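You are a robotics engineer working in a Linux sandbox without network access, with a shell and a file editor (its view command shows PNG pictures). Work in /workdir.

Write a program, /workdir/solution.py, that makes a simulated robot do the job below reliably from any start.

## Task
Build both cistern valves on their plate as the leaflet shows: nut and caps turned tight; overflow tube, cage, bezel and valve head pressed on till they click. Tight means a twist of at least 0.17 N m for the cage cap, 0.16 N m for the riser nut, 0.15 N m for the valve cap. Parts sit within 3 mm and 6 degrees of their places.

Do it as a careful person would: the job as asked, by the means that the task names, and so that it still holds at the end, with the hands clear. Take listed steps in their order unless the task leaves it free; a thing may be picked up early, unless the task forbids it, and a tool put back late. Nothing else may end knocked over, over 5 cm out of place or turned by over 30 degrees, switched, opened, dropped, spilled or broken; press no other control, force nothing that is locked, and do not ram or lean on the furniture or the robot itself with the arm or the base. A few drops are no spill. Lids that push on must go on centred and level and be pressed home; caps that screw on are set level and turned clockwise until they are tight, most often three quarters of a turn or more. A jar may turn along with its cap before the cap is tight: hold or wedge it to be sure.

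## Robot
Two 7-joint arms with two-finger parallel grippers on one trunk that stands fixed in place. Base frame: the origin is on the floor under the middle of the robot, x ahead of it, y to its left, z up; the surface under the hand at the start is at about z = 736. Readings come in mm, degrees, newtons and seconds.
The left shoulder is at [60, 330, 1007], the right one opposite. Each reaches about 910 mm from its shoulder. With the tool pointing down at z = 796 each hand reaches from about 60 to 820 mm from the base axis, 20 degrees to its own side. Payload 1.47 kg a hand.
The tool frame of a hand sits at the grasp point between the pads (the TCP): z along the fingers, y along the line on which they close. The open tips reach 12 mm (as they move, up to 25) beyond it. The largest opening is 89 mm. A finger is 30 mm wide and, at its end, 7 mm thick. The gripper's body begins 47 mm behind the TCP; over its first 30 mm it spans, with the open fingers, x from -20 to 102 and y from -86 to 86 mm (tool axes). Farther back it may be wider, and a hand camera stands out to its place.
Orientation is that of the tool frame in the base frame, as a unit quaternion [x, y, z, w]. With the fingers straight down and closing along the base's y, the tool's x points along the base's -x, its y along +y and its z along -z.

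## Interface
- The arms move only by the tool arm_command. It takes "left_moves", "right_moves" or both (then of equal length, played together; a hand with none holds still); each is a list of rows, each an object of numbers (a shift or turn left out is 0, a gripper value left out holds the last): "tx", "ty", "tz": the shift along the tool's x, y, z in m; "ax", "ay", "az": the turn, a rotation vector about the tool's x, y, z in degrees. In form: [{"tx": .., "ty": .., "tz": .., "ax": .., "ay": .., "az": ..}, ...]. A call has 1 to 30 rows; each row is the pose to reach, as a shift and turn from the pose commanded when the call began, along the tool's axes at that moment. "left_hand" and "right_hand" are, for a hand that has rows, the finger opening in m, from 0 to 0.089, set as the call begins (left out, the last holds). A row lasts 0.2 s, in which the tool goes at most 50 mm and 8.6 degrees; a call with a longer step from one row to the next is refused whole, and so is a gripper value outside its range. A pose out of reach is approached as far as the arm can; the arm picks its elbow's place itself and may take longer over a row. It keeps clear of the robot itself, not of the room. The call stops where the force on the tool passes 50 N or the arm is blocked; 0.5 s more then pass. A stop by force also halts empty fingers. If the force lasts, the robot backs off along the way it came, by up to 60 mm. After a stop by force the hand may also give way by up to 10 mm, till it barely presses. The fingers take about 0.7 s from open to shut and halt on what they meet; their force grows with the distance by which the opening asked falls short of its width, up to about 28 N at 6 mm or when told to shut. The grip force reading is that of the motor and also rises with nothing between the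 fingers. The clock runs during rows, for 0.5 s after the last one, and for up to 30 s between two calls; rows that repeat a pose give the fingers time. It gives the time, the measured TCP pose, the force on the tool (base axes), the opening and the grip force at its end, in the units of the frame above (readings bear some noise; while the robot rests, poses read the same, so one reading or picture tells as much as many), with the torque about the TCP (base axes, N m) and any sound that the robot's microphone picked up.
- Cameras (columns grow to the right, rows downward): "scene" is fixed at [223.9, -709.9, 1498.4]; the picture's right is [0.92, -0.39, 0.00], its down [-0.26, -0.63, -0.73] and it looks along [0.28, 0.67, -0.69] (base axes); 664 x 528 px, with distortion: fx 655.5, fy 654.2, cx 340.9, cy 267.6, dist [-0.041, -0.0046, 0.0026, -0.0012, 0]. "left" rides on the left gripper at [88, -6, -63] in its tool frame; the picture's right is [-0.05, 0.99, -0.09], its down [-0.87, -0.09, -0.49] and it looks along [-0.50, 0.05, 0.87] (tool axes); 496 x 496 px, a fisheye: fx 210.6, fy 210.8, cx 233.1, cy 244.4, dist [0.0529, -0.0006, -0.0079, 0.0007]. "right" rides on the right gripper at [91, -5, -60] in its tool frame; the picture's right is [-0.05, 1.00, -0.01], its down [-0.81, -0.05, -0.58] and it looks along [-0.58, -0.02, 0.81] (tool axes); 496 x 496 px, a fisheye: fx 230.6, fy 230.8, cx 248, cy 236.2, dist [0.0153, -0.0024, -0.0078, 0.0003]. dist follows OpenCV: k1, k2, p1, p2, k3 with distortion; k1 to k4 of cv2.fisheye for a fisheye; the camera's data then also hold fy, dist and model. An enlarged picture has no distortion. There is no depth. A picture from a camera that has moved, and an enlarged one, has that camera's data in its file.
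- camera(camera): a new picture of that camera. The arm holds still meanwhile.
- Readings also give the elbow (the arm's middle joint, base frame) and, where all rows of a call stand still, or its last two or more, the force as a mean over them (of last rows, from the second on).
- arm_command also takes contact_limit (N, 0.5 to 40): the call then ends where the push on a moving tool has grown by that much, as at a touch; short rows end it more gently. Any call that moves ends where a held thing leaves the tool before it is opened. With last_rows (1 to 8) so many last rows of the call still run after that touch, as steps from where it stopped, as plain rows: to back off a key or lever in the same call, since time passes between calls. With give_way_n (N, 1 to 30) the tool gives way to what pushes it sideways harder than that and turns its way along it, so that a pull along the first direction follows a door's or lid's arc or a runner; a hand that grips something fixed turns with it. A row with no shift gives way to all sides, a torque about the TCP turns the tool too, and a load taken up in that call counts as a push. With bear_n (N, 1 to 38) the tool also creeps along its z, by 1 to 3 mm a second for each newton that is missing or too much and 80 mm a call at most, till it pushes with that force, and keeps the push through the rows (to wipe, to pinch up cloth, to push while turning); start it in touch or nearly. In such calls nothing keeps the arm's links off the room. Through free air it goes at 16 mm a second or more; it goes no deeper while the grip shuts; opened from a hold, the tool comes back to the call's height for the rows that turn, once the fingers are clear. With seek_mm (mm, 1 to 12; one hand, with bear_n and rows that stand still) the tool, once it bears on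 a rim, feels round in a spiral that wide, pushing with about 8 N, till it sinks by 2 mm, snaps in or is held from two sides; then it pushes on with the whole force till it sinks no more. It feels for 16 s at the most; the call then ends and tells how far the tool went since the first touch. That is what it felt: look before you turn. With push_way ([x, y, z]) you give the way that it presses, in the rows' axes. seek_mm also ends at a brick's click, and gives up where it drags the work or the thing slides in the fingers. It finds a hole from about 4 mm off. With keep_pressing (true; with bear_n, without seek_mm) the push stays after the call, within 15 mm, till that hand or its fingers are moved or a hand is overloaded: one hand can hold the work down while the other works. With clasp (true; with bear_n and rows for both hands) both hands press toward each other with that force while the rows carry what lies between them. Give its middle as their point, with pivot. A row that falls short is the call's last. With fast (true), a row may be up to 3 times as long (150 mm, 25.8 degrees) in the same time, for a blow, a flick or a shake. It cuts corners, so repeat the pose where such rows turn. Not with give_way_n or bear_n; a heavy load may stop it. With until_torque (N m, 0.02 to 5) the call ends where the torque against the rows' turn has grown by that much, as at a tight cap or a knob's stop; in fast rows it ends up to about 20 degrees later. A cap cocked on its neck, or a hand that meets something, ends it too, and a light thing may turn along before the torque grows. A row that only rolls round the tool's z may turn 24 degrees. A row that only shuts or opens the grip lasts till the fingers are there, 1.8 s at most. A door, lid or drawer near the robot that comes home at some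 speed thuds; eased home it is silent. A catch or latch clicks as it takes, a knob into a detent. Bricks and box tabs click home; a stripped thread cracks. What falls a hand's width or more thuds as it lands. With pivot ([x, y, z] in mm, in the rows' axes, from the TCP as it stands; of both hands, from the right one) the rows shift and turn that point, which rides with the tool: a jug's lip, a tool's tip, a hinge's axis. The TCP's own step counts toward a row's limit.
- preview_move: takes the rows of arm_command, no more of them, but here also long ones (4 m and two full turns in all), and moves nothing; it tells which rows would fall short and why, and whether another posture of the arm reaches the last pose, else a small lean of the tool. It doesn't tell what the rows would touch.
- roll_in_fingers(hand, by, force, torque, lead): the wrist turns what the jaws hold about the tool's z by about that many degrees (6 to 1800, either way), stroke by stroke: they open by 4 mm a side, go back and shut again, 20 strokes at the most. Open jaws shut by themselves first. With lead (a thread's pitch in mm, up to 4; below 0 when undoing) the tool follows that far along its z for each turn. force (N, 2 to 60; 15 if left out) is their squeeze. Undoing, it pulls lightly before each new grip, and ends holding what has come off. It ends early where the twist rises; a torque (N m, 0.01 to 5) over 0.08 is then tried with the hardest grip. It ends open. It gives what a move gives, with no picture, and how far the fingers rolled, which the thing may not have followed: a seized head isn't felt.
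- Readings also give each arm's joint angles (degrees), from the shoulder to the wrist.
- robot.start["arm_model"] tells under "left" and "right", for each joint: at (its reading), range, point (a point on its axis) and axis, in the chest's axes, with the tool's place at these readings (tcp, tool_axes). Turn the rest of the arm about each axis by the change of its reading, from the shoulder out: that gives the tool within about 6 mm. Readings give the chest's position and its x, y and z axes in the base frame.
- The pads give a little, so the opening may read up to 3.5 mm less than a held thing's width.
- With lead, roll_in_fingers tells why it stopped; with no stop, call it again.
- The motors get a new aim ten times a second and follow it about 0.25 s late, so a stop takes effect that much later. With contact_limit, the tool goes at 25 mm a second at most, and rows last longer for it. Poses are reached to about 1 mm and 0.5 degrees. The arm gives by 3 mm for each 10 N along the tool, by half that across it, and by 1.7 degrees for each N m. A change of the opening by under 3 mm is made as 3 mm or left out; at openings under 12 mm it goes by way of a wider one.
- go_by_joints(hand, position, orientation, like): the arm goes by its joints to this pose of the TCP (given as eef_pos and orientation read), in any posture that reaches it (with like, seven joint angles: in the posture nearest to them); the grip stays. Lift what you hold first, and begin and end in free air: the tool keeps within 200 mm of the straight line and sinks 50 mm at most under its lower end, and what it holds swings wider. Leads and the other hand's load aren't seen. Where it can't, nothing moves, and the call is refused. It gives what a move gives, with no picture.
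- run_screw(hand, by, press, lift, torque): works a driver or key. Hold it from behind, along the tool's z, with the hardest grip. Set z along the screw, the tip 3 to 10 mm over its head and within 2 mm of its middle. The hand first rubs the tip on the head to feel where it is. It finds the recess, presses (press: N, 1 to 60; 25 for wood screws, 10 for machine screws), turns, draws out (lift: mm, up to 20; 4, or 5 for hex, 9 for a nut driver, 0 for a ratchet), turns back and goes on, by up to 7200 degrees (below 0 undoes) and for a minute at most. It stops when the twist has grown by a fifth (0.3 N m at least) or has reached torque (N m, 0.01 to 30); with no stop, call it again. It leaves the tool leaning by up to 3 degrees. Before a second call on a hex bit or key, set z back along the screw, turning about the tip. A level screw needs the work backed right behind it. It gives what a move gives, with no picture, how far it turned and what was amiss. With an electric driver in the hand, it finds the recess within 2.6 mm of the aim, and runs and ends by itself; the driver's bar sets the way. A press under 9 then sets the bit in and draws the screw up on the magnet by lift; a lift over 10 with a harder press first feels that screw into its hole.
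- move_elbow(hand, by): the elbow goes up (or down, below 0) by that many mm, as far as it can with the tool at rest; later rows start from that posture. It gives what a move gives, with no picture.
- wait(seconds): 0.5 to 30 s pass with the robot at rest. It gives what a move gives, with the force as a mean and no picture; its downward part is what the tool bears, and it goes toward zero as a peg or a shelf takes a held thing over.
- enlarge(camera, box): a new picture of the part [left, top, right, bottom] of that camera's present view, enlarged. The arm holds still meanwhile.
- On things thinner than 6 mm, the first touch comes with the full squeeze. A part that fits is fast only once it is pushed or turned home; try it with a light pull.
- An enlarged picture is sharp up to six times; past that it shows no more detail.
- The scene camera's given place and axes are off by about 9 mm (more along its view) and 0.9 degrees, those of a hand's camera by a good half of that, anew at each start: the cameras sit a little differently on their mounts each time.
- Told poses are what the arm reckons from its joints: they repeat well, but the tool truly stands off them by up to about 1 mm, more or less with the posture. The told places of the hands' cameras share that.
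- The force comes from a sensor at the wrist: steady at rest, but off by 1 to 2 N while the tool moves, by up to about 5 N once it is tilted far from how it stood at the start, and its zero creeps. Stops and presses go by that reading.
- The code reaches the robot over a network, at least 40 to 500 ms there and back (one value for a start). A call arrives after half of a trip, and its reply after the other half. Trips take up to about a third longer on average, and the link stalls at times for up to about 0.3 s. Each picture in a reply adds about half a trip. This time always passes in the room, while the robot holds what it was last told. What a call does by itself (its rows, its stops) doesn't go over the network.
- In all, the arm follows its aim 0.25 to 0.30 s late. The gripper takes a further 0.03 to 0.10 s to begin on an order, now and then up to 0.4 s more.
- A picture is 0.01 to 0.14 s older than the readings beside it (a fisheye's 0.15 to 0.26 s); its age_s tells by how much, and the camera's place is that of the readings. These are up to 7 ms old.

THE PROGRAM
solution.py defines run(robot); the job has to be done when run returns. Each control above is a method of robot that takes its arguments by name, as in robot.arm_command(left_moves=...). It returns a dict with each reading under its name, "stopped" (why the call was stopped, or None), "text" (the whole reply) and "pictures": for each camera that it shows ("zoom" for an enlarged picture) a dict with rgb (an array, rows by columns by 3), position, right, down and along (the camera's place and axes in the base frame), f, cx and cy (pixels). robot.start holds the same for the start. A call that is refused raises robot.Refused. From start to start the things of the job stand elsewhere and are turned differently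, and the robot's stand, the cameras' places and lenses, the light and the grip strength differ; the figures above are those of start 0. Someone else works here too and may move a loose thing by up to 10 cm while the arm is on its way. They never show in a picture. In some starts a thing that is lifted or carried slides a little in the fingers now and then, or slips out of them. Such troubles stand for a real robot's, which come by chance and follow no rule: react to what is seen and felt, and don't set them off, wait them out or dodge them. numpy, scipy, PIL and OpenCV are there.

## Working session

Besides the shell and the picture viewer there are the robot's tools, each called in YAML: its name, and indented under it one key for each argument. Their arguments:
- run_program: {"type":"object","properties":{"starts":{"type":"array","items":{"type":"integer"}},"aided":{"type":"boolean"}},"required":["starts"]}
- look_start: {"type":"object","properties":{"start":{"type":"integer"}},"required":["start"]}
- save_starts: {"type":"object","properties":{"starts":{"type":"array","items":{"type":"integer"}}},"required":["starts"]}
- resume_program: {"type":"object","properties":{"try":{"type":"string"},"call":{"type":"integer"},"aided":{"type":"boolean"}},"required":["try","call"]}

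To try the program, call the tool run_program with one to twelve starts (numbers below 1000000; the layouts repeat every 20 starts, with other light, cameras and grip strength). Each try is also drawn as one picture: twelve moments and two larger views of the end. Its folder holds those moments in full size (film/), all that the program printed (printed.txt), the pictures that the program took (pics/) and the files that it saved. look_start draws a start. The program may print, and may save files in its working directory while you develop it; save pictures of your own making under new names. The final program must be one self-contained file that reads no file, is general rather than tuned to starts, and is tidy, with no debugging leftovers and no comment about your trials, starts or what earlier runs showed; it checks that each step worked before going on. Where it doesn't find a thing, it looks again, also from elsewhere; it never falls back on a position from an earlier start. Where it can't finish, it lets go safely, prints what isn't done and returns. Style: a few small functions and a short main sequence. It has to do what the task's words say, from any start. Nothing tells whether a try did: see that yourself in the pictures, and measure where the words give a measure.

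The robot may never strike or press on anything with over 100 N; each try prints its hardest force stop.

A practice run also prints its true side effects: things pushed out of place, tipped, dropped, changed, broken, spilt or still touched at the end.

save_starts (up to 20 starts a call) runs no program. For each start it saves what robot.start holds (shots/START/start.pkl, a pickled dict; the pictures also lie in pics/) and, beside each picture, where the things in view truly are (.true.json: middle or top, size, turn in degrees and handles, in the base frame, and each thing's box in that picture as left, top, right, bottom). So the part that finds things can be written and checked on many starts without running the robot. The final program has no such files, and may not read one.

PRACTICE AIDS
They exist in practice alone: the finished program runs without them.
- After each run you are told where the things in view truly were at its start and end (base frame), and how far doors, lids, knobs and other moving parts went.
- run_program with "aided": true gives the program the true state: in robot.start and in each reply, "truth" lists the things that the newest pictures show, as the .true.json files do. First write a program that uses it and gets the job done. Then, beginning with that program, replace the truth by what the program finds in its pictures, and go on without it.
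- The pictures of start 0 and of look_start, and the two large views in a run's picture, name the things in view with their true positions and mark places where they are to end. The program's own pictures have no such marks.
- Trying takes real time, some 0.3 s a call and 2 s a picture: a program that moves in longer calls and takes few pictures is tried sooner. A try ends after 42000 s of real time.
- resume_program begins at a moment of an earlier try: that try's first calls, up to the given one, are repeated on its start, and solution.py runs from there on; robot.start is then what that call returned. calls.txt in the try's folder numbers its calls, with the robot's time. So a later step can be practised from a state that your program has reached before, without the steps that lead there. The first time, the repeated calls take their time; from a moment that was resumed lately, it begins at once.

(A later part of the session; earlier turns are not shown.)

run_program:
  starts: [142,143,144,145,146,147,148,149,150,151]
  aided: false

```text
start 142: the program crashed; ended at 1472 s after 957 calls; force stops 0; side effects: none; picture: runs/097_start142/film.png
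truly, at the start (base frame, mm): outlet seal middle [776.0, -154.0, 749.0], turned 63.0 degrees; half flush float middle [437.0, 480.0, 753.0], turned -18.0 degrees; float spacer middle [637.0, -34.0, 749.0], turned 69.0 degrees; full flush float middle [521.0, 504.0, 749.0], turned 180.0 degrees; ring button middle [574.0, 16.0, 752.0], turned -93.0 degrees; centre button middle [263.0, 596.0, 754.0], turned -42.0 degrees; cone washer middle [363.0, 148.0, 744.0], turned 123.0 degrees; grit filter middle [532.0, -264.0, 751.0], turned -140.0 degrees; riser pipe middle [543.0, -207.0, 788.0], turned -82.0 degrees; float stop middle [592.0, 277.0, 747.0], turned 110.0 degrees; fill float middle [410.0, -114.0, 761.0], turned -115.0 degrees; diaphragm middle [340.0, 222.0, 748.0], turned 13.0 degrees; overflow tube middle [396.0, 75.0, 757.0], turned 176.0 degrees; valve cage middle [466.0, 343.0, 782.0], turned -99.0 degrees; cage cap middle [646.0, 91.0, 753.0], turned 46.0 degrees; button bezel middle [526.0, -123.0, 755.0], turned -17.0 degrees
truly, at the end (base frame, mm): outlet seal middle [487.0, 221.0, 768.0], turned -148.0 degrees; half flush float middle [487.0, 220.0, 809.0], turned -123.0 degrees; float spacer middle [487.0, 221.0, 832.0], turned 99.0 degrees; full flush float middle [487.0, 221.0, 850.0], turned 106.0 degrees; ring button middle [574.0, 16.0, 752.0], turned -93.0 degrees; centre button middle [263.0, 596.0, 754.0], turned -42.0 degrees; cone washer middle [501.0, 86.0, 775.0], turned 144.0 degrees; grit filter middle [500.0, 86.0, 811.0], turned -33.0 degrees; riser pipe middle [501.0, 86.0, 828.0], turned -52.0 degrees; float stop middle [501.0, 86.0, 795.0], turned 67.0 degrees; fill float middle [501.0, 86.0, 824.0], turned -86.0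 degrees; diaphragm middle [340.0, 222.0, 748.0], turned 13.0 degrees; overflow tube middle [487.0, 221.0, 821.0], turned 95.0 degrees; valve cage middle [466.0, 343.0, 782.0], turned -99.0 degrees; cage cap middle [646.0, 91.0, 753.0], turned 46.0 degrees; button bezel middle [526.0, -123.0, 755.0], turned -17.0 degrees
The riser nut is tight at 0.68 N m.
Traceback (most recent call last):
  File "solution.py", line 1786, in run
    install(arms, bench, step)
    ~~~~~~~^^^^^^^^^^^^^^^^^^^
  File "solution.py", line 1767, in install
    put_on(fetch(arms, bench, step), bench, step)
           ~~~~~^^^^^^^^^^^^^^^^^^^
  File "solution.py", line 1441, in fetch
    if not (grip := choose_grip(arms, bench, step, home.top + entry(bench, home) * UP)):
                    ~~~~~~~~~~~^^^^^^^^^^^^^^^^^^^^^^^^^^^^^^^^^^^^^^^^^^^^^^^^^^^^^^^
  File "solution.py", line 1236, in choose_grip
    for cost, lean, hand in grips(body, step.hold):
                            ~~~~~^^^^^^^^^^^^^^^^^
  File "solution.py", line 1212, in grips
    hand = grip_on(body, depth, angle, lean, (side, 0, bite))
  File "solution.py", line 1197, in grip_on
    width = 2 * body.scale * body.shape.radius_between(*between[[0, -1]]) if len(between) > 5 else 0
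                             ~~~~~~~~~~~~~~~~~~~~~~~~~^^^^^^^^^^^^^^^^^^^
  File "solution.py", line 105, in radius_between
    return self.corner[(ends[1] > low) & (ends[0] < high), 0].max()
           ~~~~~~~~~~~~~~~~~~~~~~~~~~~~~~~~~~~~~~~~~~~~~~~~~~~~~~^^
ValueError: zero-size array to reduction operation maximum which has no identity

start 143: the program crashed; ended at 1535 s after 995 calls; force stops 0; side effects: none; picture: runs/097_start143/film.png
truly, at the start (base frame, mm): outlet seal middle [360.0, 67.0, 739.0], turned -97.0 degrees; half flush float middle [246.0, 516.0, 743.0], turned 57.0 degrees; float spacer middle [262.0, 392.0, 739.0], turned -154.0 degrees; full flush float middle [373.0, 310.0, 739.0], turned 41.0 degrees; ring button middle [443.0, 330.0, 742.0], turned 103.0 degrees; centre button middle [494.0, -99.0, 744.0], turned 4.0 degrees; cone washer middle [382.0, 246.0, 734.0], turned -156.0 degrees; grit filter middle [304.0, 233.0, 741.0], turned -73.0 degrees; riser pipe middle [585.0, 3.0, 778.0], turned -97.0 degrees; float stop middle [386.0, 447.0, 737.0], turned -136.0 degrees; fill float middle [377.0, -126.0, 751.0], turned 91.0 degrees; diaphragm middle [522.0, -149.0, 738.0], turned 4.0 degrees; overflow tube middle [542.0, 134.0, 748.0], turned 169.0 degrees; valve cage middle [516.0, 468.0, 765.0], turned 168.0 degrees; cage cap middle [449.0, -185.0, 743.0], turned -53.0 degrees; button bezel middle [593.0, -124.0, 745.0], turned 175.0 degrees
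truly, at the end (base frame, mm): outlet seal middle [465.0, 130.0, 758.0], turned -127.0 degrees; half flush float middle [464.0, 130.0, 798.0], turned -17.0 degrees; float spacer middle [464.0, 130.0, 820.0], turned 161.0 degrees; full flush float middle [465.0, 131.0, 839.0], turned 12.0 degrees; ring button middle [443.0, 330.0, 742.0], turned 103.0 degrees; centre button middle [494.0, -99.0, 744.0], turned 4.0 degrees; cone washer middle [471.0, -1.0, 765.0], turned -110.0 degrees; grit filter middle [472.0, -1.0, 800.0], turned -164.0 degrees; riser pipe middle [471.0, -1.0, 817.0], turned -112.0 degrees; float stop middle [471.0, -1.0, 784.0], turned 150.0 degrees; fill float middle [471.0, -1.0, 812.0], turned 163.0 degrees; diaphragm middle [522.0, -149.0, 738.0], turned 4.0 degrees; overflow tube middle [465.0, 130.0, 809.0], turned -31.0 degrees; valve cage middle [516.0, 468.0, 765.0], turned 168.0 degrees; cage cap middle [449.0, -185.0, 743.0], turned -53.0 degrees; button bezel middle [593.0, -124.0, 745.0], turned 175.0 degrees
At the overflow tube: the left arm did not get where it should.
The riser nut is tight at 0.53 N m.
Traceback (most recent call last):
  File "solution.py", line 1786, in run
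    install(arms, bench, step)
    ~~~~~~~^^^^^^^^^^^^^^^^^^^
  File "solution.py", line 1767, in install
    put_on(fetch(arms, bench, step), bench, step)
           ~~~~~^^^^^^^^^^^^^^^^^^^
  File "solution.py", line 1441, in fetch
    if not (grip := choose_grip(arms, bench, step, home.top + entry(bench, home) * UP)):
                    ~~~~~~~~~~~^^^^^^^^^^^^^^^^^^^^^^^^^^^^^^^^^^^^^^^^^^^^^^^^^^^^^^^
  File "solution.py", line 1236, in choose_grip
    for cost, lean, hand in grips(body, step.hold):
                            ~~~~~^^^^^^^^^^^^^^^^^
  File "solution.py", line 1212, in grips
    hand = grip_on(body, depth, angle, lean, (side, 0, bite))
  File "solution.py", line 1197, in grip_on
    width = 2 * body.scale * body.shape.radius_between(*between[[0, -1]]) if len(between) > 5 else 0
                             ~~~~~~~~~~~~~~~~~~~~~~~~~^^^^^^^^^^^^^^^^^^^
  File "solution.py", line 105, in radius_between
    return self.corner[(ends[1] > low) & (ends[0] < high), 0].max()
           ~~~~~~~~~~~~~~~~~~~~~~~~~~~~~~~~~~~~~~~~~~~~~~~~~~~~~~^^
ValueError: zero-size array to reduction operation maximum which has no identity

start 144: the program crashed; ended at 1431 s after 1175 calls; force stops 0; side effects: none; picture: runs/097_start144/film.png
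truly, at the start (base frame, mm): outlet seal middle [400.0, 506.0, 754.0], turned 1.0 degrees; half flush float middle [344.0, 292.0, 758.0], turned -88.0 degrees; float spacer middle [301.0, 353.0, 754.0], turned 126.0 degrees; full flush float middle [550.0, 504.0, 754.0], turned -102.0 degrees; ring button middle [598.0, 378.0, 757.0], turned -110.0 degrees; centre button middle [410.0, 54.0, 759.0], turned -160.0 degrees; cone washer middle [312.0, -98.0, 749.0], turned -9.0 degrees; grit filter middle [420.0, 12.0, 756.0], turned -165.0 degrees; riser pipe middle [405.0, -268.0, 790.0], turned -152.0 degrees; float stop middle [320.0, -202.0, 752.0], turned 81.0 degrees; fill float middle [650.0, -284.0, 765.0], turned 108.0 degrees; diaphragm middle [351.0, -4.0, 753.0], turned -46.0 degrees; overflow tube middle [367.0, 139.0, 762.0], turned 156.0 degrees; valve cage middle [459.0, 361.0, 778.0], turned -88.0 degrees; cage cap middle [714.0, 505.0, 757.0], turned 72.0 degrees; button bezel middle [593.0, 101.0, 760.0], turned 35.0 degrees
truly, at the end (base frame, mm): outlet seal middle [492.0, 100.0, 771.0], turned -89.0 degrees; half flush float middle [492.0, 100.0, 809.0], turned -87.0 degrees; float spacer middle [492.0, 100.0, 830.0], turned 111.0 degrees; full flush float middle [492.0, 100.0, 847.0], turned -148.0 degrees; ring button middle [598.0, 378.0, 757.0], turned -110.0 degrees; centre button middle [410.0, 54.0, 759.0], turned -160.0 degrees; cone washer middle [489.0, -23.0, 778.0], turned -4.0 degrees; grit filter middle [489.0, -23.0, 811.0], turned -165.0 degrees; riser pipe middle [489.0, -24.0, 826.0], turned -124.0 degrees; float stop middle [488.0, -24.0, 796.0], turned 93.0 degrees; fill float middle [489.0, -24.0, 822.0], turned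 -177.0 degrees; diaphragm middle [351.0, -4.0, 753.0], turned -46.0 degrees; overflow tube middle [492.0, 100.0, 820.0], turned -68.0 degrees; valve cage middle [459.0, 361.0, 778.0], turned -88.0 degrees; cage cap middle [714.0, 505.0, 757.0], turned 72.0 degrees; button bezel middle [593.0, 101.0, 760.0], turned 35.0 degrees
At the riser nut: the right hand did not get to the riser nut.
The riser nut is tight at 0.46 N m.
Traceback (most recent call last):
  File "solution.py", line 1786, in run
    install(arms, bench, step)
    ~~~~~~~^^^^^^^^^^^^^^^^^^^
  File "solution.py", line 1767, in install
    put_on(fetch(arms, bench, step), bench, step)
           ~~~~~^^^^^^^^^^^^^^^^^^^
  File "solution.py", line 1441, in fetch
    if not (grip := choose_grip(arms, bench, step, home.top + entry(bench, home) * UP)):
                    ~~~~~~~~~~~^^^^^^^^^^^^^^^^^^^^^^^^^^^^^^^^^^^^^^^^^^^^^^^^^^^^^^^
  File "solution.py", line 1236, in choose_grip
    for cost, lean, hand in grips(body, step.hold):
                            ~~~~~^^^^^^^^^^^^^^^^^
  File "solution.py", line 1212, in grips
    hand = grip_on(body, depth, angle, lean, (side, 0, bite))
  File "solution.py", line 1197, in grip_on
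    width = 2 * body.scale * body.shape.radius_between(*between[[0, -1]]) if len(between) > 5 else 0
                             ~~~~~~~~~~~~~~~~~~~~~~~~~^^^^^^^^^^^^^^^^^^^
  File "solution.py", line 105, in radius_between
    return self.corner[(ends[1] > low) & (ends[0] < high), 0].max()
           ~~~~~~~~~~~~~~~~~~~~~~~~~~~~~~~~~~~~~~~~~~~~~~~~~~~~~~^^
ValueError: zero-size array to reduction operation maximum which has no identity

start 145: the program crashed; ended at 1613 s after 1171 calls; force stops 0; side effects: none; picture: runs/097_start145/film.png
truly, at the start (base frame, mm): outlet seal middle [533.0, 129.0, 752.0], turned -153.0 degrees; half flush float middle [397.0, 85.0, 756.0], turned 148.0 degrees; float spacer middle [541.0, 371.0, 752.0], turned -80.0 degrees; full flush float middle [375.0, -247.0, 752.0], turned 143.0 degrees; ring button middle [492.0, 261.0, 755.0], turned 78.0 degrees; centre button middle [732.0, 258.0, 757.0], turned 27.0 degrees; cone washer middle [336.0, -112.0, 747.0], turned 177.0 degrees; grit filter middle [641.0, -75.0, 754.0], turned 11.0 degrees; riser pipe middle [378.0, 0.0, 791.0], turned 64.0 degrees; float stop middle [394.0, -303.0, 750.0], turned 3.0 degrees; fill float middle [460.0, -251.0, 765.0], turned -107.0 degrees; diaphragm middle [368.0, -519.0, 751.0], turned -155.0 degrees; overflow tube middle [644.0, -188.0, 761.0], turned -21.0 degrees; valve cage middle [611.0, 259.0, 779.0], turned 96.0 degrees; cage cap middle [617.0, -454.0, 756.0], turned 152.0 degrees; button bezel middle [341.0, 240.0, 758.0], turned 8.0 degrees
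truly, at the end (base frame, mm): outlet seal middle [513.0, -4.0, 771.0], turned -81.0 degrees; half flush float middle [513.0, -3.0, 812.0], turned 119.0 degrees; float spacer middle [513.0, -3.0, 835.0], turned -110.0 degrees; full flush float middle [513.0, -4.0, 853.0], turned 173.0 degrees; ring button middle [492.0, 261.0, 755.0], turned 78.0 degrees; centre button middle [732.0, 258.0, 757.0], turned 27.0 degrees; cone washer middle [508.0, -137.0, 778.0], turned -166.0 degrees; grit filter middle [508.0, -138.0, 814.0], turned -19.0 degrees; riser pipe middle [508.0, -137.0, 831.0], turned 64.0 degrees; float stop middle [508.0, -138.0, 798.0], turned -59.0 degrees; fill float middle [507.0, -138.0, 827.0], turned 13.0 degrees; diaphragm middle [368.0, -519.0, 751.0], turned -155.0 degrees; overflow tube middle [513.0, -4.0, 824.0], turned -144.0 degrees; valve cage middle [611.0, 259.0, 779.0], turned 96.0 degrees; cage cap middle [617.0, -454.0, 756.0], turned 152.0 degrees; button bezel middle [341.0, 240.0, 758.0], turned 8.0 degrees
At the overflow tube: the left arm, on its way, stopped in row 10 (left hand): the held thing left the tool; the commanded pose is now the measured one.
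At the riser nut: the left arm, on its way, stopped in row 12 (left hand): the held thing left the tool; the commanded pose is now the measured one.
The riser nut is tight at 0.64 N m.
At the fill float: the right arm, on its way, stopped in row 10 (right hand): the held thing left the tool; the commanded pose is now the measured one.
Traceback (most recent call last):
  File "solution.py", line 1786, in run
    install(arms, bench, step)
    ~~~~~~~^^^^^^^^^^^^^^^^^^^
  File "solution.py", line 1767, in install
    put_on(fetch(arms, bench, step), bench, step)
           ~~~~~^^^^^^^^^^^^^^^^^^^
  File "solution.py", line 1441, in fetch
    if not (grip := choose_grip(arms, bench, step, home.top + entry(bench, home) * UP)):
                    ~~~~~~~~~~~^^^^^^^^^^^^^^^^^^^^^^^^^^^^^^^^^^^^^^^^^^^^^^^^^^^^^^^
  File "solution.py", line 1236, in choose_grip
    for cost, lean, hand in grips(body, step.hold):
                            ~~~~~^^^^^^^^^^^^^^^^^
  File "solution.py", line 1212, in grips
    hand = grip_on(body, depth, angle, lean, (side, 0, bite))
  File "solution.py", line 1197, in grip_on
    width = 2 * body.scale * body.shape.radius_between(*between[[0, -1]]) if len(between) > 5 else 0
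                             ~~~~~~~~~~~~~~~~~~~~~~~~~^^^^^^^^^^^^^^^^^^^
  File "solution.py", line 105, in radius_between
    return self.corner[(ends[1] > low) & (ends[0] < high), 0].max()
           ~~~~~~~~~~~~~~~~~~~~~~~~~~~~~~~~~~~~~~~~~~~~~~~~~~~~~~^^
ValueError: zero-size array to reduction operation maximum which has no identity

start 146: the program crashed; ended at 1476 s after 908 calls; force stops 0; side effects: none; picture: runs/097_start146/film.png
truly, at the start (base frame, mm): outlet seal middle [649.0, 81.0, 752.0], turned 80.0 degrees; half flush float middle [339.0, 466.0, 756.0], turned -56.0 degrees; float spacer middle [433.0, -242.0, 752.0], turned 44.0 degrees; full flush float middle [468.0, 250.0, 752.0], turned -99.0 degrees; ring button middle [498.0, 327.0, 755.0], turned 92.0 degrees; centre button middle [375.0, 168.0, 757.0], turned 9.0 degrees; cone washer middle [517.0, -160.0, 747.0], turned -20.0 degrees; grit filter middle [355.0, -12.0, 754.0], turned -117.0 degrees; riser pipe middle [458.0, 80.0, 791.0], turned 164.0 degrees; float stop middle [646.0, -15.0, 750.0], turned -160.0 degrees; fill float middle [502.0, -306.0, 765.0], turned -179.0 degrees; diaphragm middle [566.0, 468.0, 751.0], turned 113.0 degrees; overflow tube middle [357.0, 254.0, 761.0], turned -160.0 degrees; valve cage middle [842.0, 349.0, 779.0], turned -24.0 degrees; cage cap middle [356.0, 360.0, 756.0], turned -159.0 degrees; button bezel middle [675.0, 174.0, 758.0], turned 44.0 degrees
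truly, at the end (base frame, mm): outlet seal middle [551.0, 141.0, 771.0], turned 63.0 degrees; half flush float middle [551.0, 141.0, 812.0], turned -130.0 degrees; float spacer middle [551.0, 140.0, 834.0], turned 103.0 degrees; full flush float middle [551.0, 141.0, 853.0], turned 141.0 degrees; ring button middle [498.0, 327.0, 755.0], turned 92.0 degrees; centre button middle [375.0, 168.0, 757.0], turned 9.0 degrees; cone washer middle [549.0, 6.0, 778.0], turned -3.0 degrees; grit filter middle [549.0, 6.0, 814.0], turned -88.0 degrees; riser pipe middle [549.0, 5.0, 830.0], turned 117.0 degrees; float stop middle [549.0, 6.0, 798.0], turned -133.0 degrees; fill float middle [549.0, 5.0, 826.0], turned -74.0 degrees; diaphragm middle [566.0, 468.0, 751.0], turned 113.0 degrees; overflow tube middle [551.0, 141.0, 823.0], turned -110.0 degrees; valve cage middle [842.0, 349.0, 779.0], turned -24.0 degrees; cage cap middle [356.0, 360.0, 756.0], turned -159.0 degrees; button bezel middle [675.0, 174.0, 758.0], turned 44.0 degrees
The riser nut is tight at 0.41 N m.
Traceback (most recent call last):
  File "solution.py", line 1786, in run
    install(arms, bench, step)
    ~~~~~~~^^^^^^^^^^^^^^^^^^^
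  File "solution.py", line 1767, in install
    put_on(fetch(arms, bench, step), bench, step)
           ~~~~~^^^^^^^^^^^^^^^^^^^
  File "solution.py", line 1441, in fetch
    if not (grip := choose_grip(arms, bench, step, home.top + entry(bench, home) * UP)):
                    ~~~~~~~~~~~^^^^^^^^^^^^^^^^^^^^^^^^^^^^^^^^^^^^^^^^^^^^^^^^^^^^^^^
  File "solution.py", line 1236, in choose_grip
    for cost, lean, hand in grips(body, step.hold):
                            ~~~~~^^^^^^^^^^^^^^^^^
  File "solution.py", line 1212, in grips
    hand = grip_on(body, depth, angle, lean, (side, 0, bite))
  File "solution.py", line 1197, in grip_on
    width = 2 * body.scale * body.shape.radius_between(*between[[0, -1]]) if len(between) > 5 else 0
                             ~~~~~~~~~~~~~~~~~~~~~~~~~^^^^^^^^^^^^^^^^^^^
  File "solution.py", line 105, in radius_between
    return self.corner[(ends[1] > low) & (ends[0] < high), 0].max()
           ~~~~~~~~~~~~~~~~~~~~~~~~~~~~~~~~~~~~~~~~~~~~~~~~~~~~~~^^
ValueError: zero-size array to reduction operation maximum which has no identity

start 147: the program crashed; ended at 1445 s after 970 calls; force stops 0; side effects: none; picture: runs/097_start147/film.png
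truly, at the start (base frame, mm): outlet seal middle [395.0, 400.0, 740.0], turned 55.0 degrees; half flush float middle [360.0, 116.0, 744.0], turned 1.0 degrees; float spacer middle [348.0, -565.0, 740.0], turned 172.0 degrees; full flush float middle [641.0, 251.0, 740.0], turned 135.0 degrees; ring button middle [426.0, 212.0, 743.0], turned -61.0 degrees; centre button middle [326.0, 224.0, 745.0], turned -158.0 degrees; cone washer middle [632.0, -124.0, 735.0], turned 83.0 degrees; grit filter middle [438.0, -74.0, 742.0], turned 109.0 degrees; riser pipe middle [586.0, -201.0, 779.0], turned -1.0 degrees; float stop middle [320.0, -141.0, 738.0], turned -40.0 degrees; fill float middle [376.0, -243.0, 752.0], turned 51.0 degrees; diaphragm middle [548.0, -477.0, 739.0], turned -166.0 degrees; overflow tube middle [719.0, 49.0, 749.0], turned 118.0 degrees; valve cage middle [756.0, 207.0, 766.0], turned -64.0 degrees; cage cap middle [550.0, -296.0, 744.0], turned -137.0 degrees; button bezel middle [433.0, 7.0, 747.0], turned 86.0 degrees
truly, at the end (base frame, mm): outlet seal middle [511.0, -22.0, 759.0], turned 10.0 degrees; half flush float middle [511.0, -21.0, 800.0], turned 1.0 degrees; float spacer middle [510.0, -22.0, 823.0], turned -113.0 degrees; full flush float middle [511.0, -21.0, 842.0], turned 151.0 degrees; ring button middle [426.0, 212.0, 743.0], turned -61.0 degrees; centre button middle [326.0, 224.0, 745.0], turned -158.0 degrees; cone washer middle [497.0, -156.0, 766.0], turned 56.0 degrees; grit filter middle [497.0, -156.0, 803.0], turned 95.0 degrees; riser pipe middle [496.0, -156.0, 819.0], turned 14.0 degrees; float stop middle [497.0, -156.0, 786.0], turned -100.0 degrees; fill float middle [497.0, -156.0, 815.0], turned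 97.0 degrees; diaphragm middle [548.0, -477.0, 739.0], turned -166.0 degrees; overflow tube middle [511.0, -22.0, 812.0], turned -144.0 degrees; valve cage middle [756.0, 207.0, 766.0], turned -64.0 degrees; cage cap middle [550.0, -296.0, 744.0], turned -137.0 degrees; button bezel middle [433.0, 7.0, 747.0], turned 86.0 degrees
The riser nut is tight at 0.41 N m.
Traceback (most recent call last):
  File "solution.py", line 1786, in run
    install(arms, bench, step)
    ~~~~~~~^^^^^^^^^^^^^^^^^^^
  File "solution.py", line 1767, in install
    put_on(fetch(arms, bench, step), bench, step)
           ~~~~~^^^^^^^^^^^^^^^^^^^
  File "solution.py", line 1441, in fetch
    if not (grip := choose_grip(arms, bench, step, home.top + entry(bench, home) * UP)):
                    ~~~~~~~~~~~^^^^^^^^^^^^^^^^^^^^^^^^^^^^^^^^^^^^^^^^^^^^^^^^^^^^^^^
  File "solution.py", line 1236, in choose_grip
    for cost, lean, hand in grips(body, step.hold):
                            ~~~~~^^^^^^^^^^^^^^^^^
  File "solution.py", line 1212, in grips
    hand = grip_on(body, depth, angle, lean, (side, 0, bite))
  File "solution.py", line 1197, in grip_on
    width = 2 * body.scale * body.shape.radius_between(*between[[0, -1]]) if len(between) > 5 else 0
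                             ~~~~~~~~~~~~~~~~~~~~~~~~~^^^^^^^^^^^^^^^^^^^
  File "solution.py", line 105, in radius_between
    return self.corner[(ends[1] > low) & (ends[0] < high), 0].max()
           ~~~~~~~~~~~~~~~~~~~~~~~~~~~~~~~~~~~~~~~~~~~~~~~~~~~~~~^^
ValueError: zero-size array to reduction operation maximum which has no identity

start 148: the program crashed; ended at 1660 s after 1105 calls; force stops 0; side effects: none; picture: runs/097_start148/film.png
truly, at the start (base frame, mm): outlet seal middle [616.0, 458.0, 748.0], turned 127.0 degrees; half flush float middle [390.0, 365.0, 752.0], turned 165.0 degrees; float spacer middle [477.0, -144.0, 748.0], turned -40.0 degrees; full flush float middle [725.0, -257.0, 748.0], turned -131.0 degrees; ring button middle [500.0, -201.0, 751.0], turned 85.0 degrees; centre button middle [422.0, -22.0, 753.0], turned 160.0 degrees; cone washer middle [366.0, 208.0, 743.0], turned 41.0 degrees; grit filter middle [442.0, 113.0, 750.0], turned -53.0 degrees; riser pipe middle [644.0, -83.0, 787.0], turned -3.0 degrees; float stop middle [340.0, 506.0, 746.0], turned -143.0 degrees; fill float middle [654.0, -159.0, 760.0], turned -154.0 degrees; diaphragm middle [635.0, 127.0, 747.0], turned -98.0 degrees; overflow tube middle [687.0, 66.0, 757.0], turned -143.0 degrees; valve cage middle [741.0, 411.0, 774.0], turned -28.0 degrees; cage cap middle [420.0, -282.0, 751.0], turned -85.0 degrees; button bezel middle [722.0, 106.0, 754.0], turned -160.0 degrees
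truly, at the end (base frame, mm): outlet seal middle [542.0, 144.0, 766.0], turned -64.0 degrees; half flush float middle [542.0, 144.0, 807.0], turned 134.0 degrees; float spacer middle [542.0, 144.0, 830.0], turned 5.0 degrees; full flush float middle [542.0, 144.0, 848.0], turned -56.0 degrees; ring button middle [500.0, -201.0, 751.0], turned 85.0 degrees; centre button middle [422.0, -22.0, 753.0], turned 160.0 degrees; cone washer middle [543.0, 10.0, 774.0], turned 121.0 degrees; grit filter middle [542.0, 10.0, 810.0], turned -83.0 degrees; riser pipe middle [542.0, 10.0, 826.0], turned -48.0 degrees; float stop middle [542.0, 10.0, 793.0], turned -143.0 degrees; fill float middle [542.0, 10.0, 822.0], turned -94.0 degrees; diaphragm middle [635.0, 127.0, 747.0], turned -98.0 degrees; overflow tube middle [542.0, 144.0, 819.0], turned 37.0 degrees; valve cage middle [741.0, 411.0, 774.0], turned -28.0 degrees; cage cap middle [420.0, -282.0, 751.0], turned -85.0 degrees; button bezel middle [722.0, 106.0, 754.0], turned -160.0 degrees
At the cone washer: the cone washer did not go on cleanly.
At the outlet seal: the outlet seal is not on its valve.
The riser nut is tight at 0.38 N m.
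Traceback (most recent call last):
  File "solution.py", line 1786, in run
    install(arms, bench, step)
    ~~~~~~~^^^^^^^^^^^^^^^^^^^
  File "solution.py", line 1767, in install
    put_on(fetch(arms, bench, step), bench, step)
           ~~~~~^^^^^^^^^^^^^^^^^^^
  File "solution.py", line 1441, in fetch
    if not (grip := choose_grip(arms, bench, step, home.top + entry(bench, home) * UP)):
                    ~~~~~~~~~~~^^^^^^^^^^^^^^^^^^^^^^^^^^^^^^^^^^^^^^^^^^^^^^^^^^^^^^^
  File "solution.py", line 1236, in choose_grip
    for cost, lean, hand in grips(body, step.hold):
                            ~~~~~^^^^^^^^^^^^^^^^^
  File "solution.py", line 1212, in grips
    hand = grip_on(body, depth, angle, lean, (side, 0, bite))
  File "solution.py", line 1197, in grip_on
    width = 2 * body.scale * body.shape.radius_between(*between[[0, -1]]) if len(between) > 5 else 0
                             ~~~~~~~~~~~~~~~~~~~~~~~~~^^^^^^^^^^^^^^^^^^^
  File "solution.py", line 105, in radius_between
    return self.corner[(ends[1] > low) & (ends[0] < high), 0].max()
           ~~~~~~~~~~~~~~~~~~~~~~~~~~~~~~~~~~~~~~~~~~~~~~~~~~~~~~^^
ValueError: zero-size array to reduction operation maximum which has no identity

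start 149: the program crashed; ended at 1396 s after 927 calls; force stops 0; side effects: none; picture: runs/097_start149/film.png
truly, at the start (base frame, mm): outlet seal middle [397.0, 26.0, 754.0], turned -98.0 degrees; half flush float middle [420.0, -208.0, 758.0], turned 87.0 degrees; float spacer middle [585.0, 111.0, 754.0], turned -86.0 degrees; full flush float middle [275.0, 458.0, 754.0], turned 107.0 degrees; ring button middle [621.0, -10.0, 757.0], turned 128.0 degrees; centre button middle [287.0, 311.0, 758.0], turned 120.0 degrees; cone washer middle [503.0, -106.0, 749.0], turned -44.0 degrees; grit filter middle [370.0, 246.0, 756.0], turned 58.0 degrees; riser pipe middle [445.0, -310.0, 790.0], turned 45.0 degrees; float stop middle [362.0, -302.0, 752.0], turned 54.0 degrees; fill float middle [582.0, -444.0, 765.0], turned 115.0 degrees; diaphragm middle [301.0, -47.0, 753.0], turned -157.0 degrees; overflow tube middle [517.0, 385.0, 762.0], turned 147.0 degrees; valve cage middle [615.0, 542.0, 778.0], turned 99.0 degrees; cage cap middle [485.0, 286.0, 757.0], turned 171.0 degrees; button bezel middle [379.0, 124.0, 760.0], turned -73.0 degrees
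truly, at the end (base frame, mm): outlet seal middle [482.0, 112.0, 771.0], turned -66.0 degrees; half flush float middle [483.0, 112.0, 810.0], turned 117.0 degrees; float spacer middle [482.0, 112.0, 831.0], turned -131.0 degrees; full flush float middle [482.0, 111.0, 848.0], turned 48.0 degrees; ring button middle [621.0, -10.0, 757.0], turned 128.0 degrees; centre button middle [287.0, 311.0, 758.0], turned 120.0 degrees; cone washer middle [495.0, -12.0, 778.0], turned 7.0 degrees; grit filter middle [495.0, -12.0, 812.0], turned 43.0 degrees; riser pipe middle [495.0, -13.0, 827.0], turned 75.0 degrees; float stop middle [495.0, -13.0, 796.0], turned 86.0 degrees; fill float middle [496.0, -13.0, 823.0], turned -155.0 degrees; diaphragm middle [301.0, -47.0, 753.0], turned -157.0 degrees; overflow tube middle [482.0, 112.0, 820.0], turned 50.0 degrees; valve cage middle [615.0, 542.0, 778.0], turned 99.0 degrees; cage cap middle [485.0, 286.0, 757.0], turned 171.0 degrees; button bezel middle [379.0, 124.0, 760.0], turned -73.0 degrees
The riser nut is tight at 0.62 N m.
Traceback (most recent call last):
  File "solution.py", line 1786, in run
    install(arms, bench, step)
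    ~~~~~~~^^^^^^^^^^^^^^^^^^^
  File "solution.py", line 1767, in install
    put_on(fetch(arms, bench, step), bench, step)
           ~~~~~^^^^^^^^^^^^^^^^^^^
  File "solution.py", line 1441, in fetch
    if not (grip := choose_grip(arms, bench, step, home.top + entry(bench, home) * UP)):
                    ~~~~~~~~~~~^^^^^^^^^^^^^^^^^^^^^^^^^^^^^^^^^^^^^^^^^^^^^^^^^^^^^^^
  File "solution.py", line 1236, in choose_grip
    for cost, lean, hand in grips(body, step.hold):
                            ~~~~~^^^^^^^^^^^^^^^^^
  File "solution.py", line 1212, in grips
    hand = grip_on(body, depth, angle, lean, (side, 0, bite))
  File "solution.py", line 1197, in grip_on
    width = 2 * body.scale * body.shape.radius_between(*between[[0, -1]]) if len(between) > 5 else 0
                             ~~~~~~~~~~~~~~~~~~~~~~~~~^^^^^^^^^^^^^^^^^^^
  File "solution.py", line 105, in radius_between
    return self.corner[(ends[1] > low) & (ends[0] < high), 0].max()
           ~~~~~~~~~~~~~~~~~~~~~~~~~~~~~~~~~~~~~~~~~~~~~~~~~~~~~~^^
ValueError: zero-size array to reduction operation maximum which has no identity

start 150: the program ran to its end; ended at 1656 s after 1124 calls; force stops 0; side effects: none; picture: runs/097_start150/film.png
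truly, at the start (base frame, mm): outlet seal middle [563.0, 167.0, 742.0], turned 16.0 degrees; half flush float middle [370.0, -270.0, 746.0], turned -14.0 degrees; float spacer middle [404.0, 110.0, 742.0], turned -101.0 degrees; full flush float middle [354.0, -52.0, 742.0], turned -44.0 degrees; ring button middle [300.0, -243.0, 745.0], turned -81.0 degrees; centre button middle [248.0, -513.0, 747.0], turned 99.0 degrees; cone washer middle [427.0, 31.0, 738.0], turned -43.0 degrees; grit filter middle [523.0, -202.0, 744.0], turned -166.0 degrees; riser pipe middle [248.0, -281.0, 778.0], turned -99.0 degrees; float stop middle [318.0, 106.0, 740.0], turned -136.0 degrees; fill float middle [268.0, -386.0, 754.0], turned 114.0 degrees; diaphragm middle [561.0, -481.0, 741.0], turned -126.0 degrees; overflow tube middle [376.0, 282.0, 750.0], turned 138.0 degrees; valve cage middle [709.0, 197.0, 766.0], turned 41.0 degrees; cage cap middle [607.0, -36.0, 746.0], turned 145.0 degrees; button bezel middle [324.0, -139.0, 748.0], turned -134.0 degrees
truly, at the end (base frame, mm): outlet seal middle [469.0, -63.0, 759.0], turned -90.0 degrees; half flush float middle [370.0, -270.0, 746.0], turned -14.0 degrees; float spacer middle [404.0, 110.0, 742.0], turned -101.0 degrees; full flush float middle [354.0, -52.0, 742.0], turned -44.0 degrees; ring button middle [300.0, -243.0, 745.0], turned -81.0 degrees; centre button middle [248.0, -513.0, 747.0], turned 99.0 degrees; cone washer middle [459.0, -185.0, 766.0], turned -6.0 degrees; grit filter middle [458.0, -184.0, 799.0], turned -166.0 degrees; riser pipe middle [248.0, -281.0, 778.0], turned -99.0 degrees; float stop middle [318.0, 106.0, 740.0], turned -136.0 degrees; fill float middle [268.0, -386.0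, 754.0], turned 114.0 degrees; diaphragm middle [561.0, -481.0, 741.0], turned -126.0 degrees; overflow tube middle [469.0, -63.0, 807.0], turned 31.0 degrees; valve cage middle [709.0, 197.0, 766.0], turned 41.0 degrees; cage cap middle [607.0, -36.0, 746.0], turned 145.0 degrees; button bezel middle [324.0, -139.0, 748.0], turned -134.0 degrees
At the riser pipe: no way to take the riser pipe.
At the riser pipe: the riser pipe is nowhere to be seen.
At the riser pipe: no way to take the riser pipe.
At the riser pipe: no way to take the riser pipe.
At the riser pipe: the riser pipe is not where it was.
At the riser pipe: the riser pipe is nowhere to be seen.
At the riser pipe: the riser pipe is nowhere to be seen.
At the riser pipe: the riser pipe is not where it was.
At the riser pipe: the riser pipe is nowhere to be seen.
At the riser pipe: the riser pipe is nowhere to be seen.
Stopped: the riser pipe could not be fitted. Not fitted: riser pipe, half flush float, riser nut, float spacer, float stop, full flush float, fill float, valve cage, valve head, cage cap, diaphragm, button bezel, valve cap, ring button, centre button

start 151: the program ran to its end; ended at 749 s after 456 calls; force stops 0; side effects: outlet tube is still touched; picture: runs/097_start151/film.png
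truly, at the start (base frame, mm): outlet seal middle [624.0, -248.0, 743.0], turned 52.0 degrees; half flush float middle [734.0, -292.0, 747.0], turned -180.0 degrees; float spacer middle [481.0, -298.0, 743.0], turned 149.0 degrees; full flush float middle [721.0, 165.0, 742.0], turned -80.0 degrees; ring button middle [483.0, 307.0, 746.0], turned 101.0 degrees; centre button middle [693.0, 300.0, 747.0], turned -57.0 degrees; cone washer middle [516.0, -39.0, 738.0], turned 32.0 degrees; grit filter middle [700.0, -51.0, 745.0], turned 26.0 degrees; riser pipe middle [741.0, -115.0, 780.0], turned -112.0 degrees; float stop middle [435.0, -379.0, 741.0], turned -82.0 degrees; fill float middle [416.0, -446.0, 754.0], turned 95.0 degrees; diaphragm middle [812.0, 395.0, 742.0], turned 98.0 degrees; overflow tube middle [505.0, 31.0, 751.0], turned 131.0 degrees; valve cage middle [889.0, 180.0, 768.0], turned -78.0 degrees; cage cap middle [567.0, 233.0, 746.0], turned -138.0 degrees; button bezel middle [527.0, -96.0, 748.0], turned -168.0 degrees
truly, at the end (base frame, mm): outlet seal middle [637.0, -28.0, 760.0], turned -8.0 degrees; half flush float middle [734.0, -292.0, 747.0], turned -180.0 degrees; float spacer middle [481.0, -298.0, 743.0], turned 149.0 degrees; full flush float middle [721.0, 165.0, 742.0], turned -80.0 degrees; ring button middle [483.0, 307.0, 746.0], turned 101.0 degrees; centre button middle [693.0, 300.0, 747.0], turned -57.0 degrees; cone washer middle [623.0, -154.0, 767.0], turned 95.0 degrees; grit filter middle [624.0, -155.0, 801.0], turned 41.0 degrees; riser pipe middle [741.0, -115.0, 780.0], turned -112.0 degrees; float stop middle [435.0, -379.0, 741.0], turned -82.0 degrees; fill float middle [416.0, -446.0, 754.0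], turned 95.0 degrees; diaphragm middle [812.0, 395.0, 742.0], turned 98.0 degrees; overflow tube middle [512.0, -465.0, 1071.0], turned -27.0 degrees; valve cage middle [889.0, 180.0, 768.0], turned -78.0 degrees; cage cap middle [567.0, 233.0, 746.0], turned -138.0 degrees; button bezel middle [580.0, -390.0, 748.0], turned 172.0 degrees
At the cone washer: the cone washer has slipped.
At the cone washer: the right arm did not get where it should.
At the overflow tube: the right arm did not get where it should.
At the overflow tube: the right arm did not get where it should.
At the overflow tube: the right arm did not get where it should.
At the overflow tube: the right arm did not get where it should.
At the overflow tube: the right arm did not get where it should.
At the overflow tube: the right arm did not get where it should.
At the overflow tube: the right arm did not get where it should.
At the overflow tube: the right arm did not get where it should.
At the overflow tube: the right arm did not get where it should.
At the overflow tube: the right arm did not get where it should.
Stopped: the overflow tube could not be fitted. Not fitted: overflow tube, riser pipe, half flush float, riser nut, float spacer, float stop, full flush float, fill float, valve cage, valve head, cage cap, diaphragm, button bezel, valve cap, ring button, centre button
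```

```bash
cd /workdir && ls runs/097_start151 && wc -l runs/097_start151/calls.txt && tail -75 runs/097_start151/calls.txt | cut -c1-330
```

```text
calls.txt
film
film.png
pics
printed.txt
solution.py
445 runs/097_start151/calls.txt
371 633.9 s arm_command
372 635.0 s arm_command
373 637.6 s go_by_joints
374 640.7 s arm_command
375 642.2 s arm_command
376 642.5 s enlarge
377 644.0 s arm_command
378 645.7 s arm_command
379 646.0 s enlarge
380 649.0 s arm_command
381 653.1 s arm_command
382 654.2 s arm_command
383 655.3 s arm_command
384 656.4 s arm_command
385 657.9 s arm_command
386 659.4 s arm_command
387 659.7 s enlarge
388 666.4 s arm_command
389 667.8 s arm_command
390 672.1 s arm_command
391 674.0 s arm_command
392 676.9 s arm_command
393 677.2 s enlarge
394 679.0 s arm_command
395 681.3 s arm_command
396 682.4 s arm_command
397 684.6 s arm_command
398 684.9 s enlarge
399 686.8 s arm_command
400 688.7 s arm_command
401 689.8 s arm_command
402 691.8 s arm_command
403 692.2 s enlarge
404 694.1 s arm_command
405 695.8 s arm_command
406 696.9 s arm_command
407 699.3 s arm_command
408 700.5 s arm_command
409 700.9 s enlarge
410 702.7 s arm_command
411 704.6 s arm_command
412 705.8 s arm_command
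413 707.6 s arm_command
414 707.9 s enlarge
415 709.8 s arm_command
416 711.3 s arm_command
417 712.5 s arm_command
418 714.1 s arm_command
419 714.4 s enlarge
420 716.4 s arm_command
421 717.8 s arm_command
422 719.0 s arm_command
423 721.1 s arm_command
424 722.5 s arm_command
425 722.8 s enlarge
426 724.7 s arm_command
427 726.4 s arm_command
428 727.5 s arm_command
429 729.1 s arm_command
430 729.4 s enlarge
431 731.3 s arm_command
432 732.7 s arm_command
433 733.8 s arm_command
434 735.4 s arm_command
435 736.8 s arm_command
436 737.1 s enlarge
437 739.0 s arm_command
438 740.5 s arm_command
439 741.7 s arm_command
440 743.3 s arm_command
441 743.6 s enlarge
442 745.5 s arm_command
443 746.8 s arm_command
444 747.9 s arm_command
445 749.3 s arm_command
```

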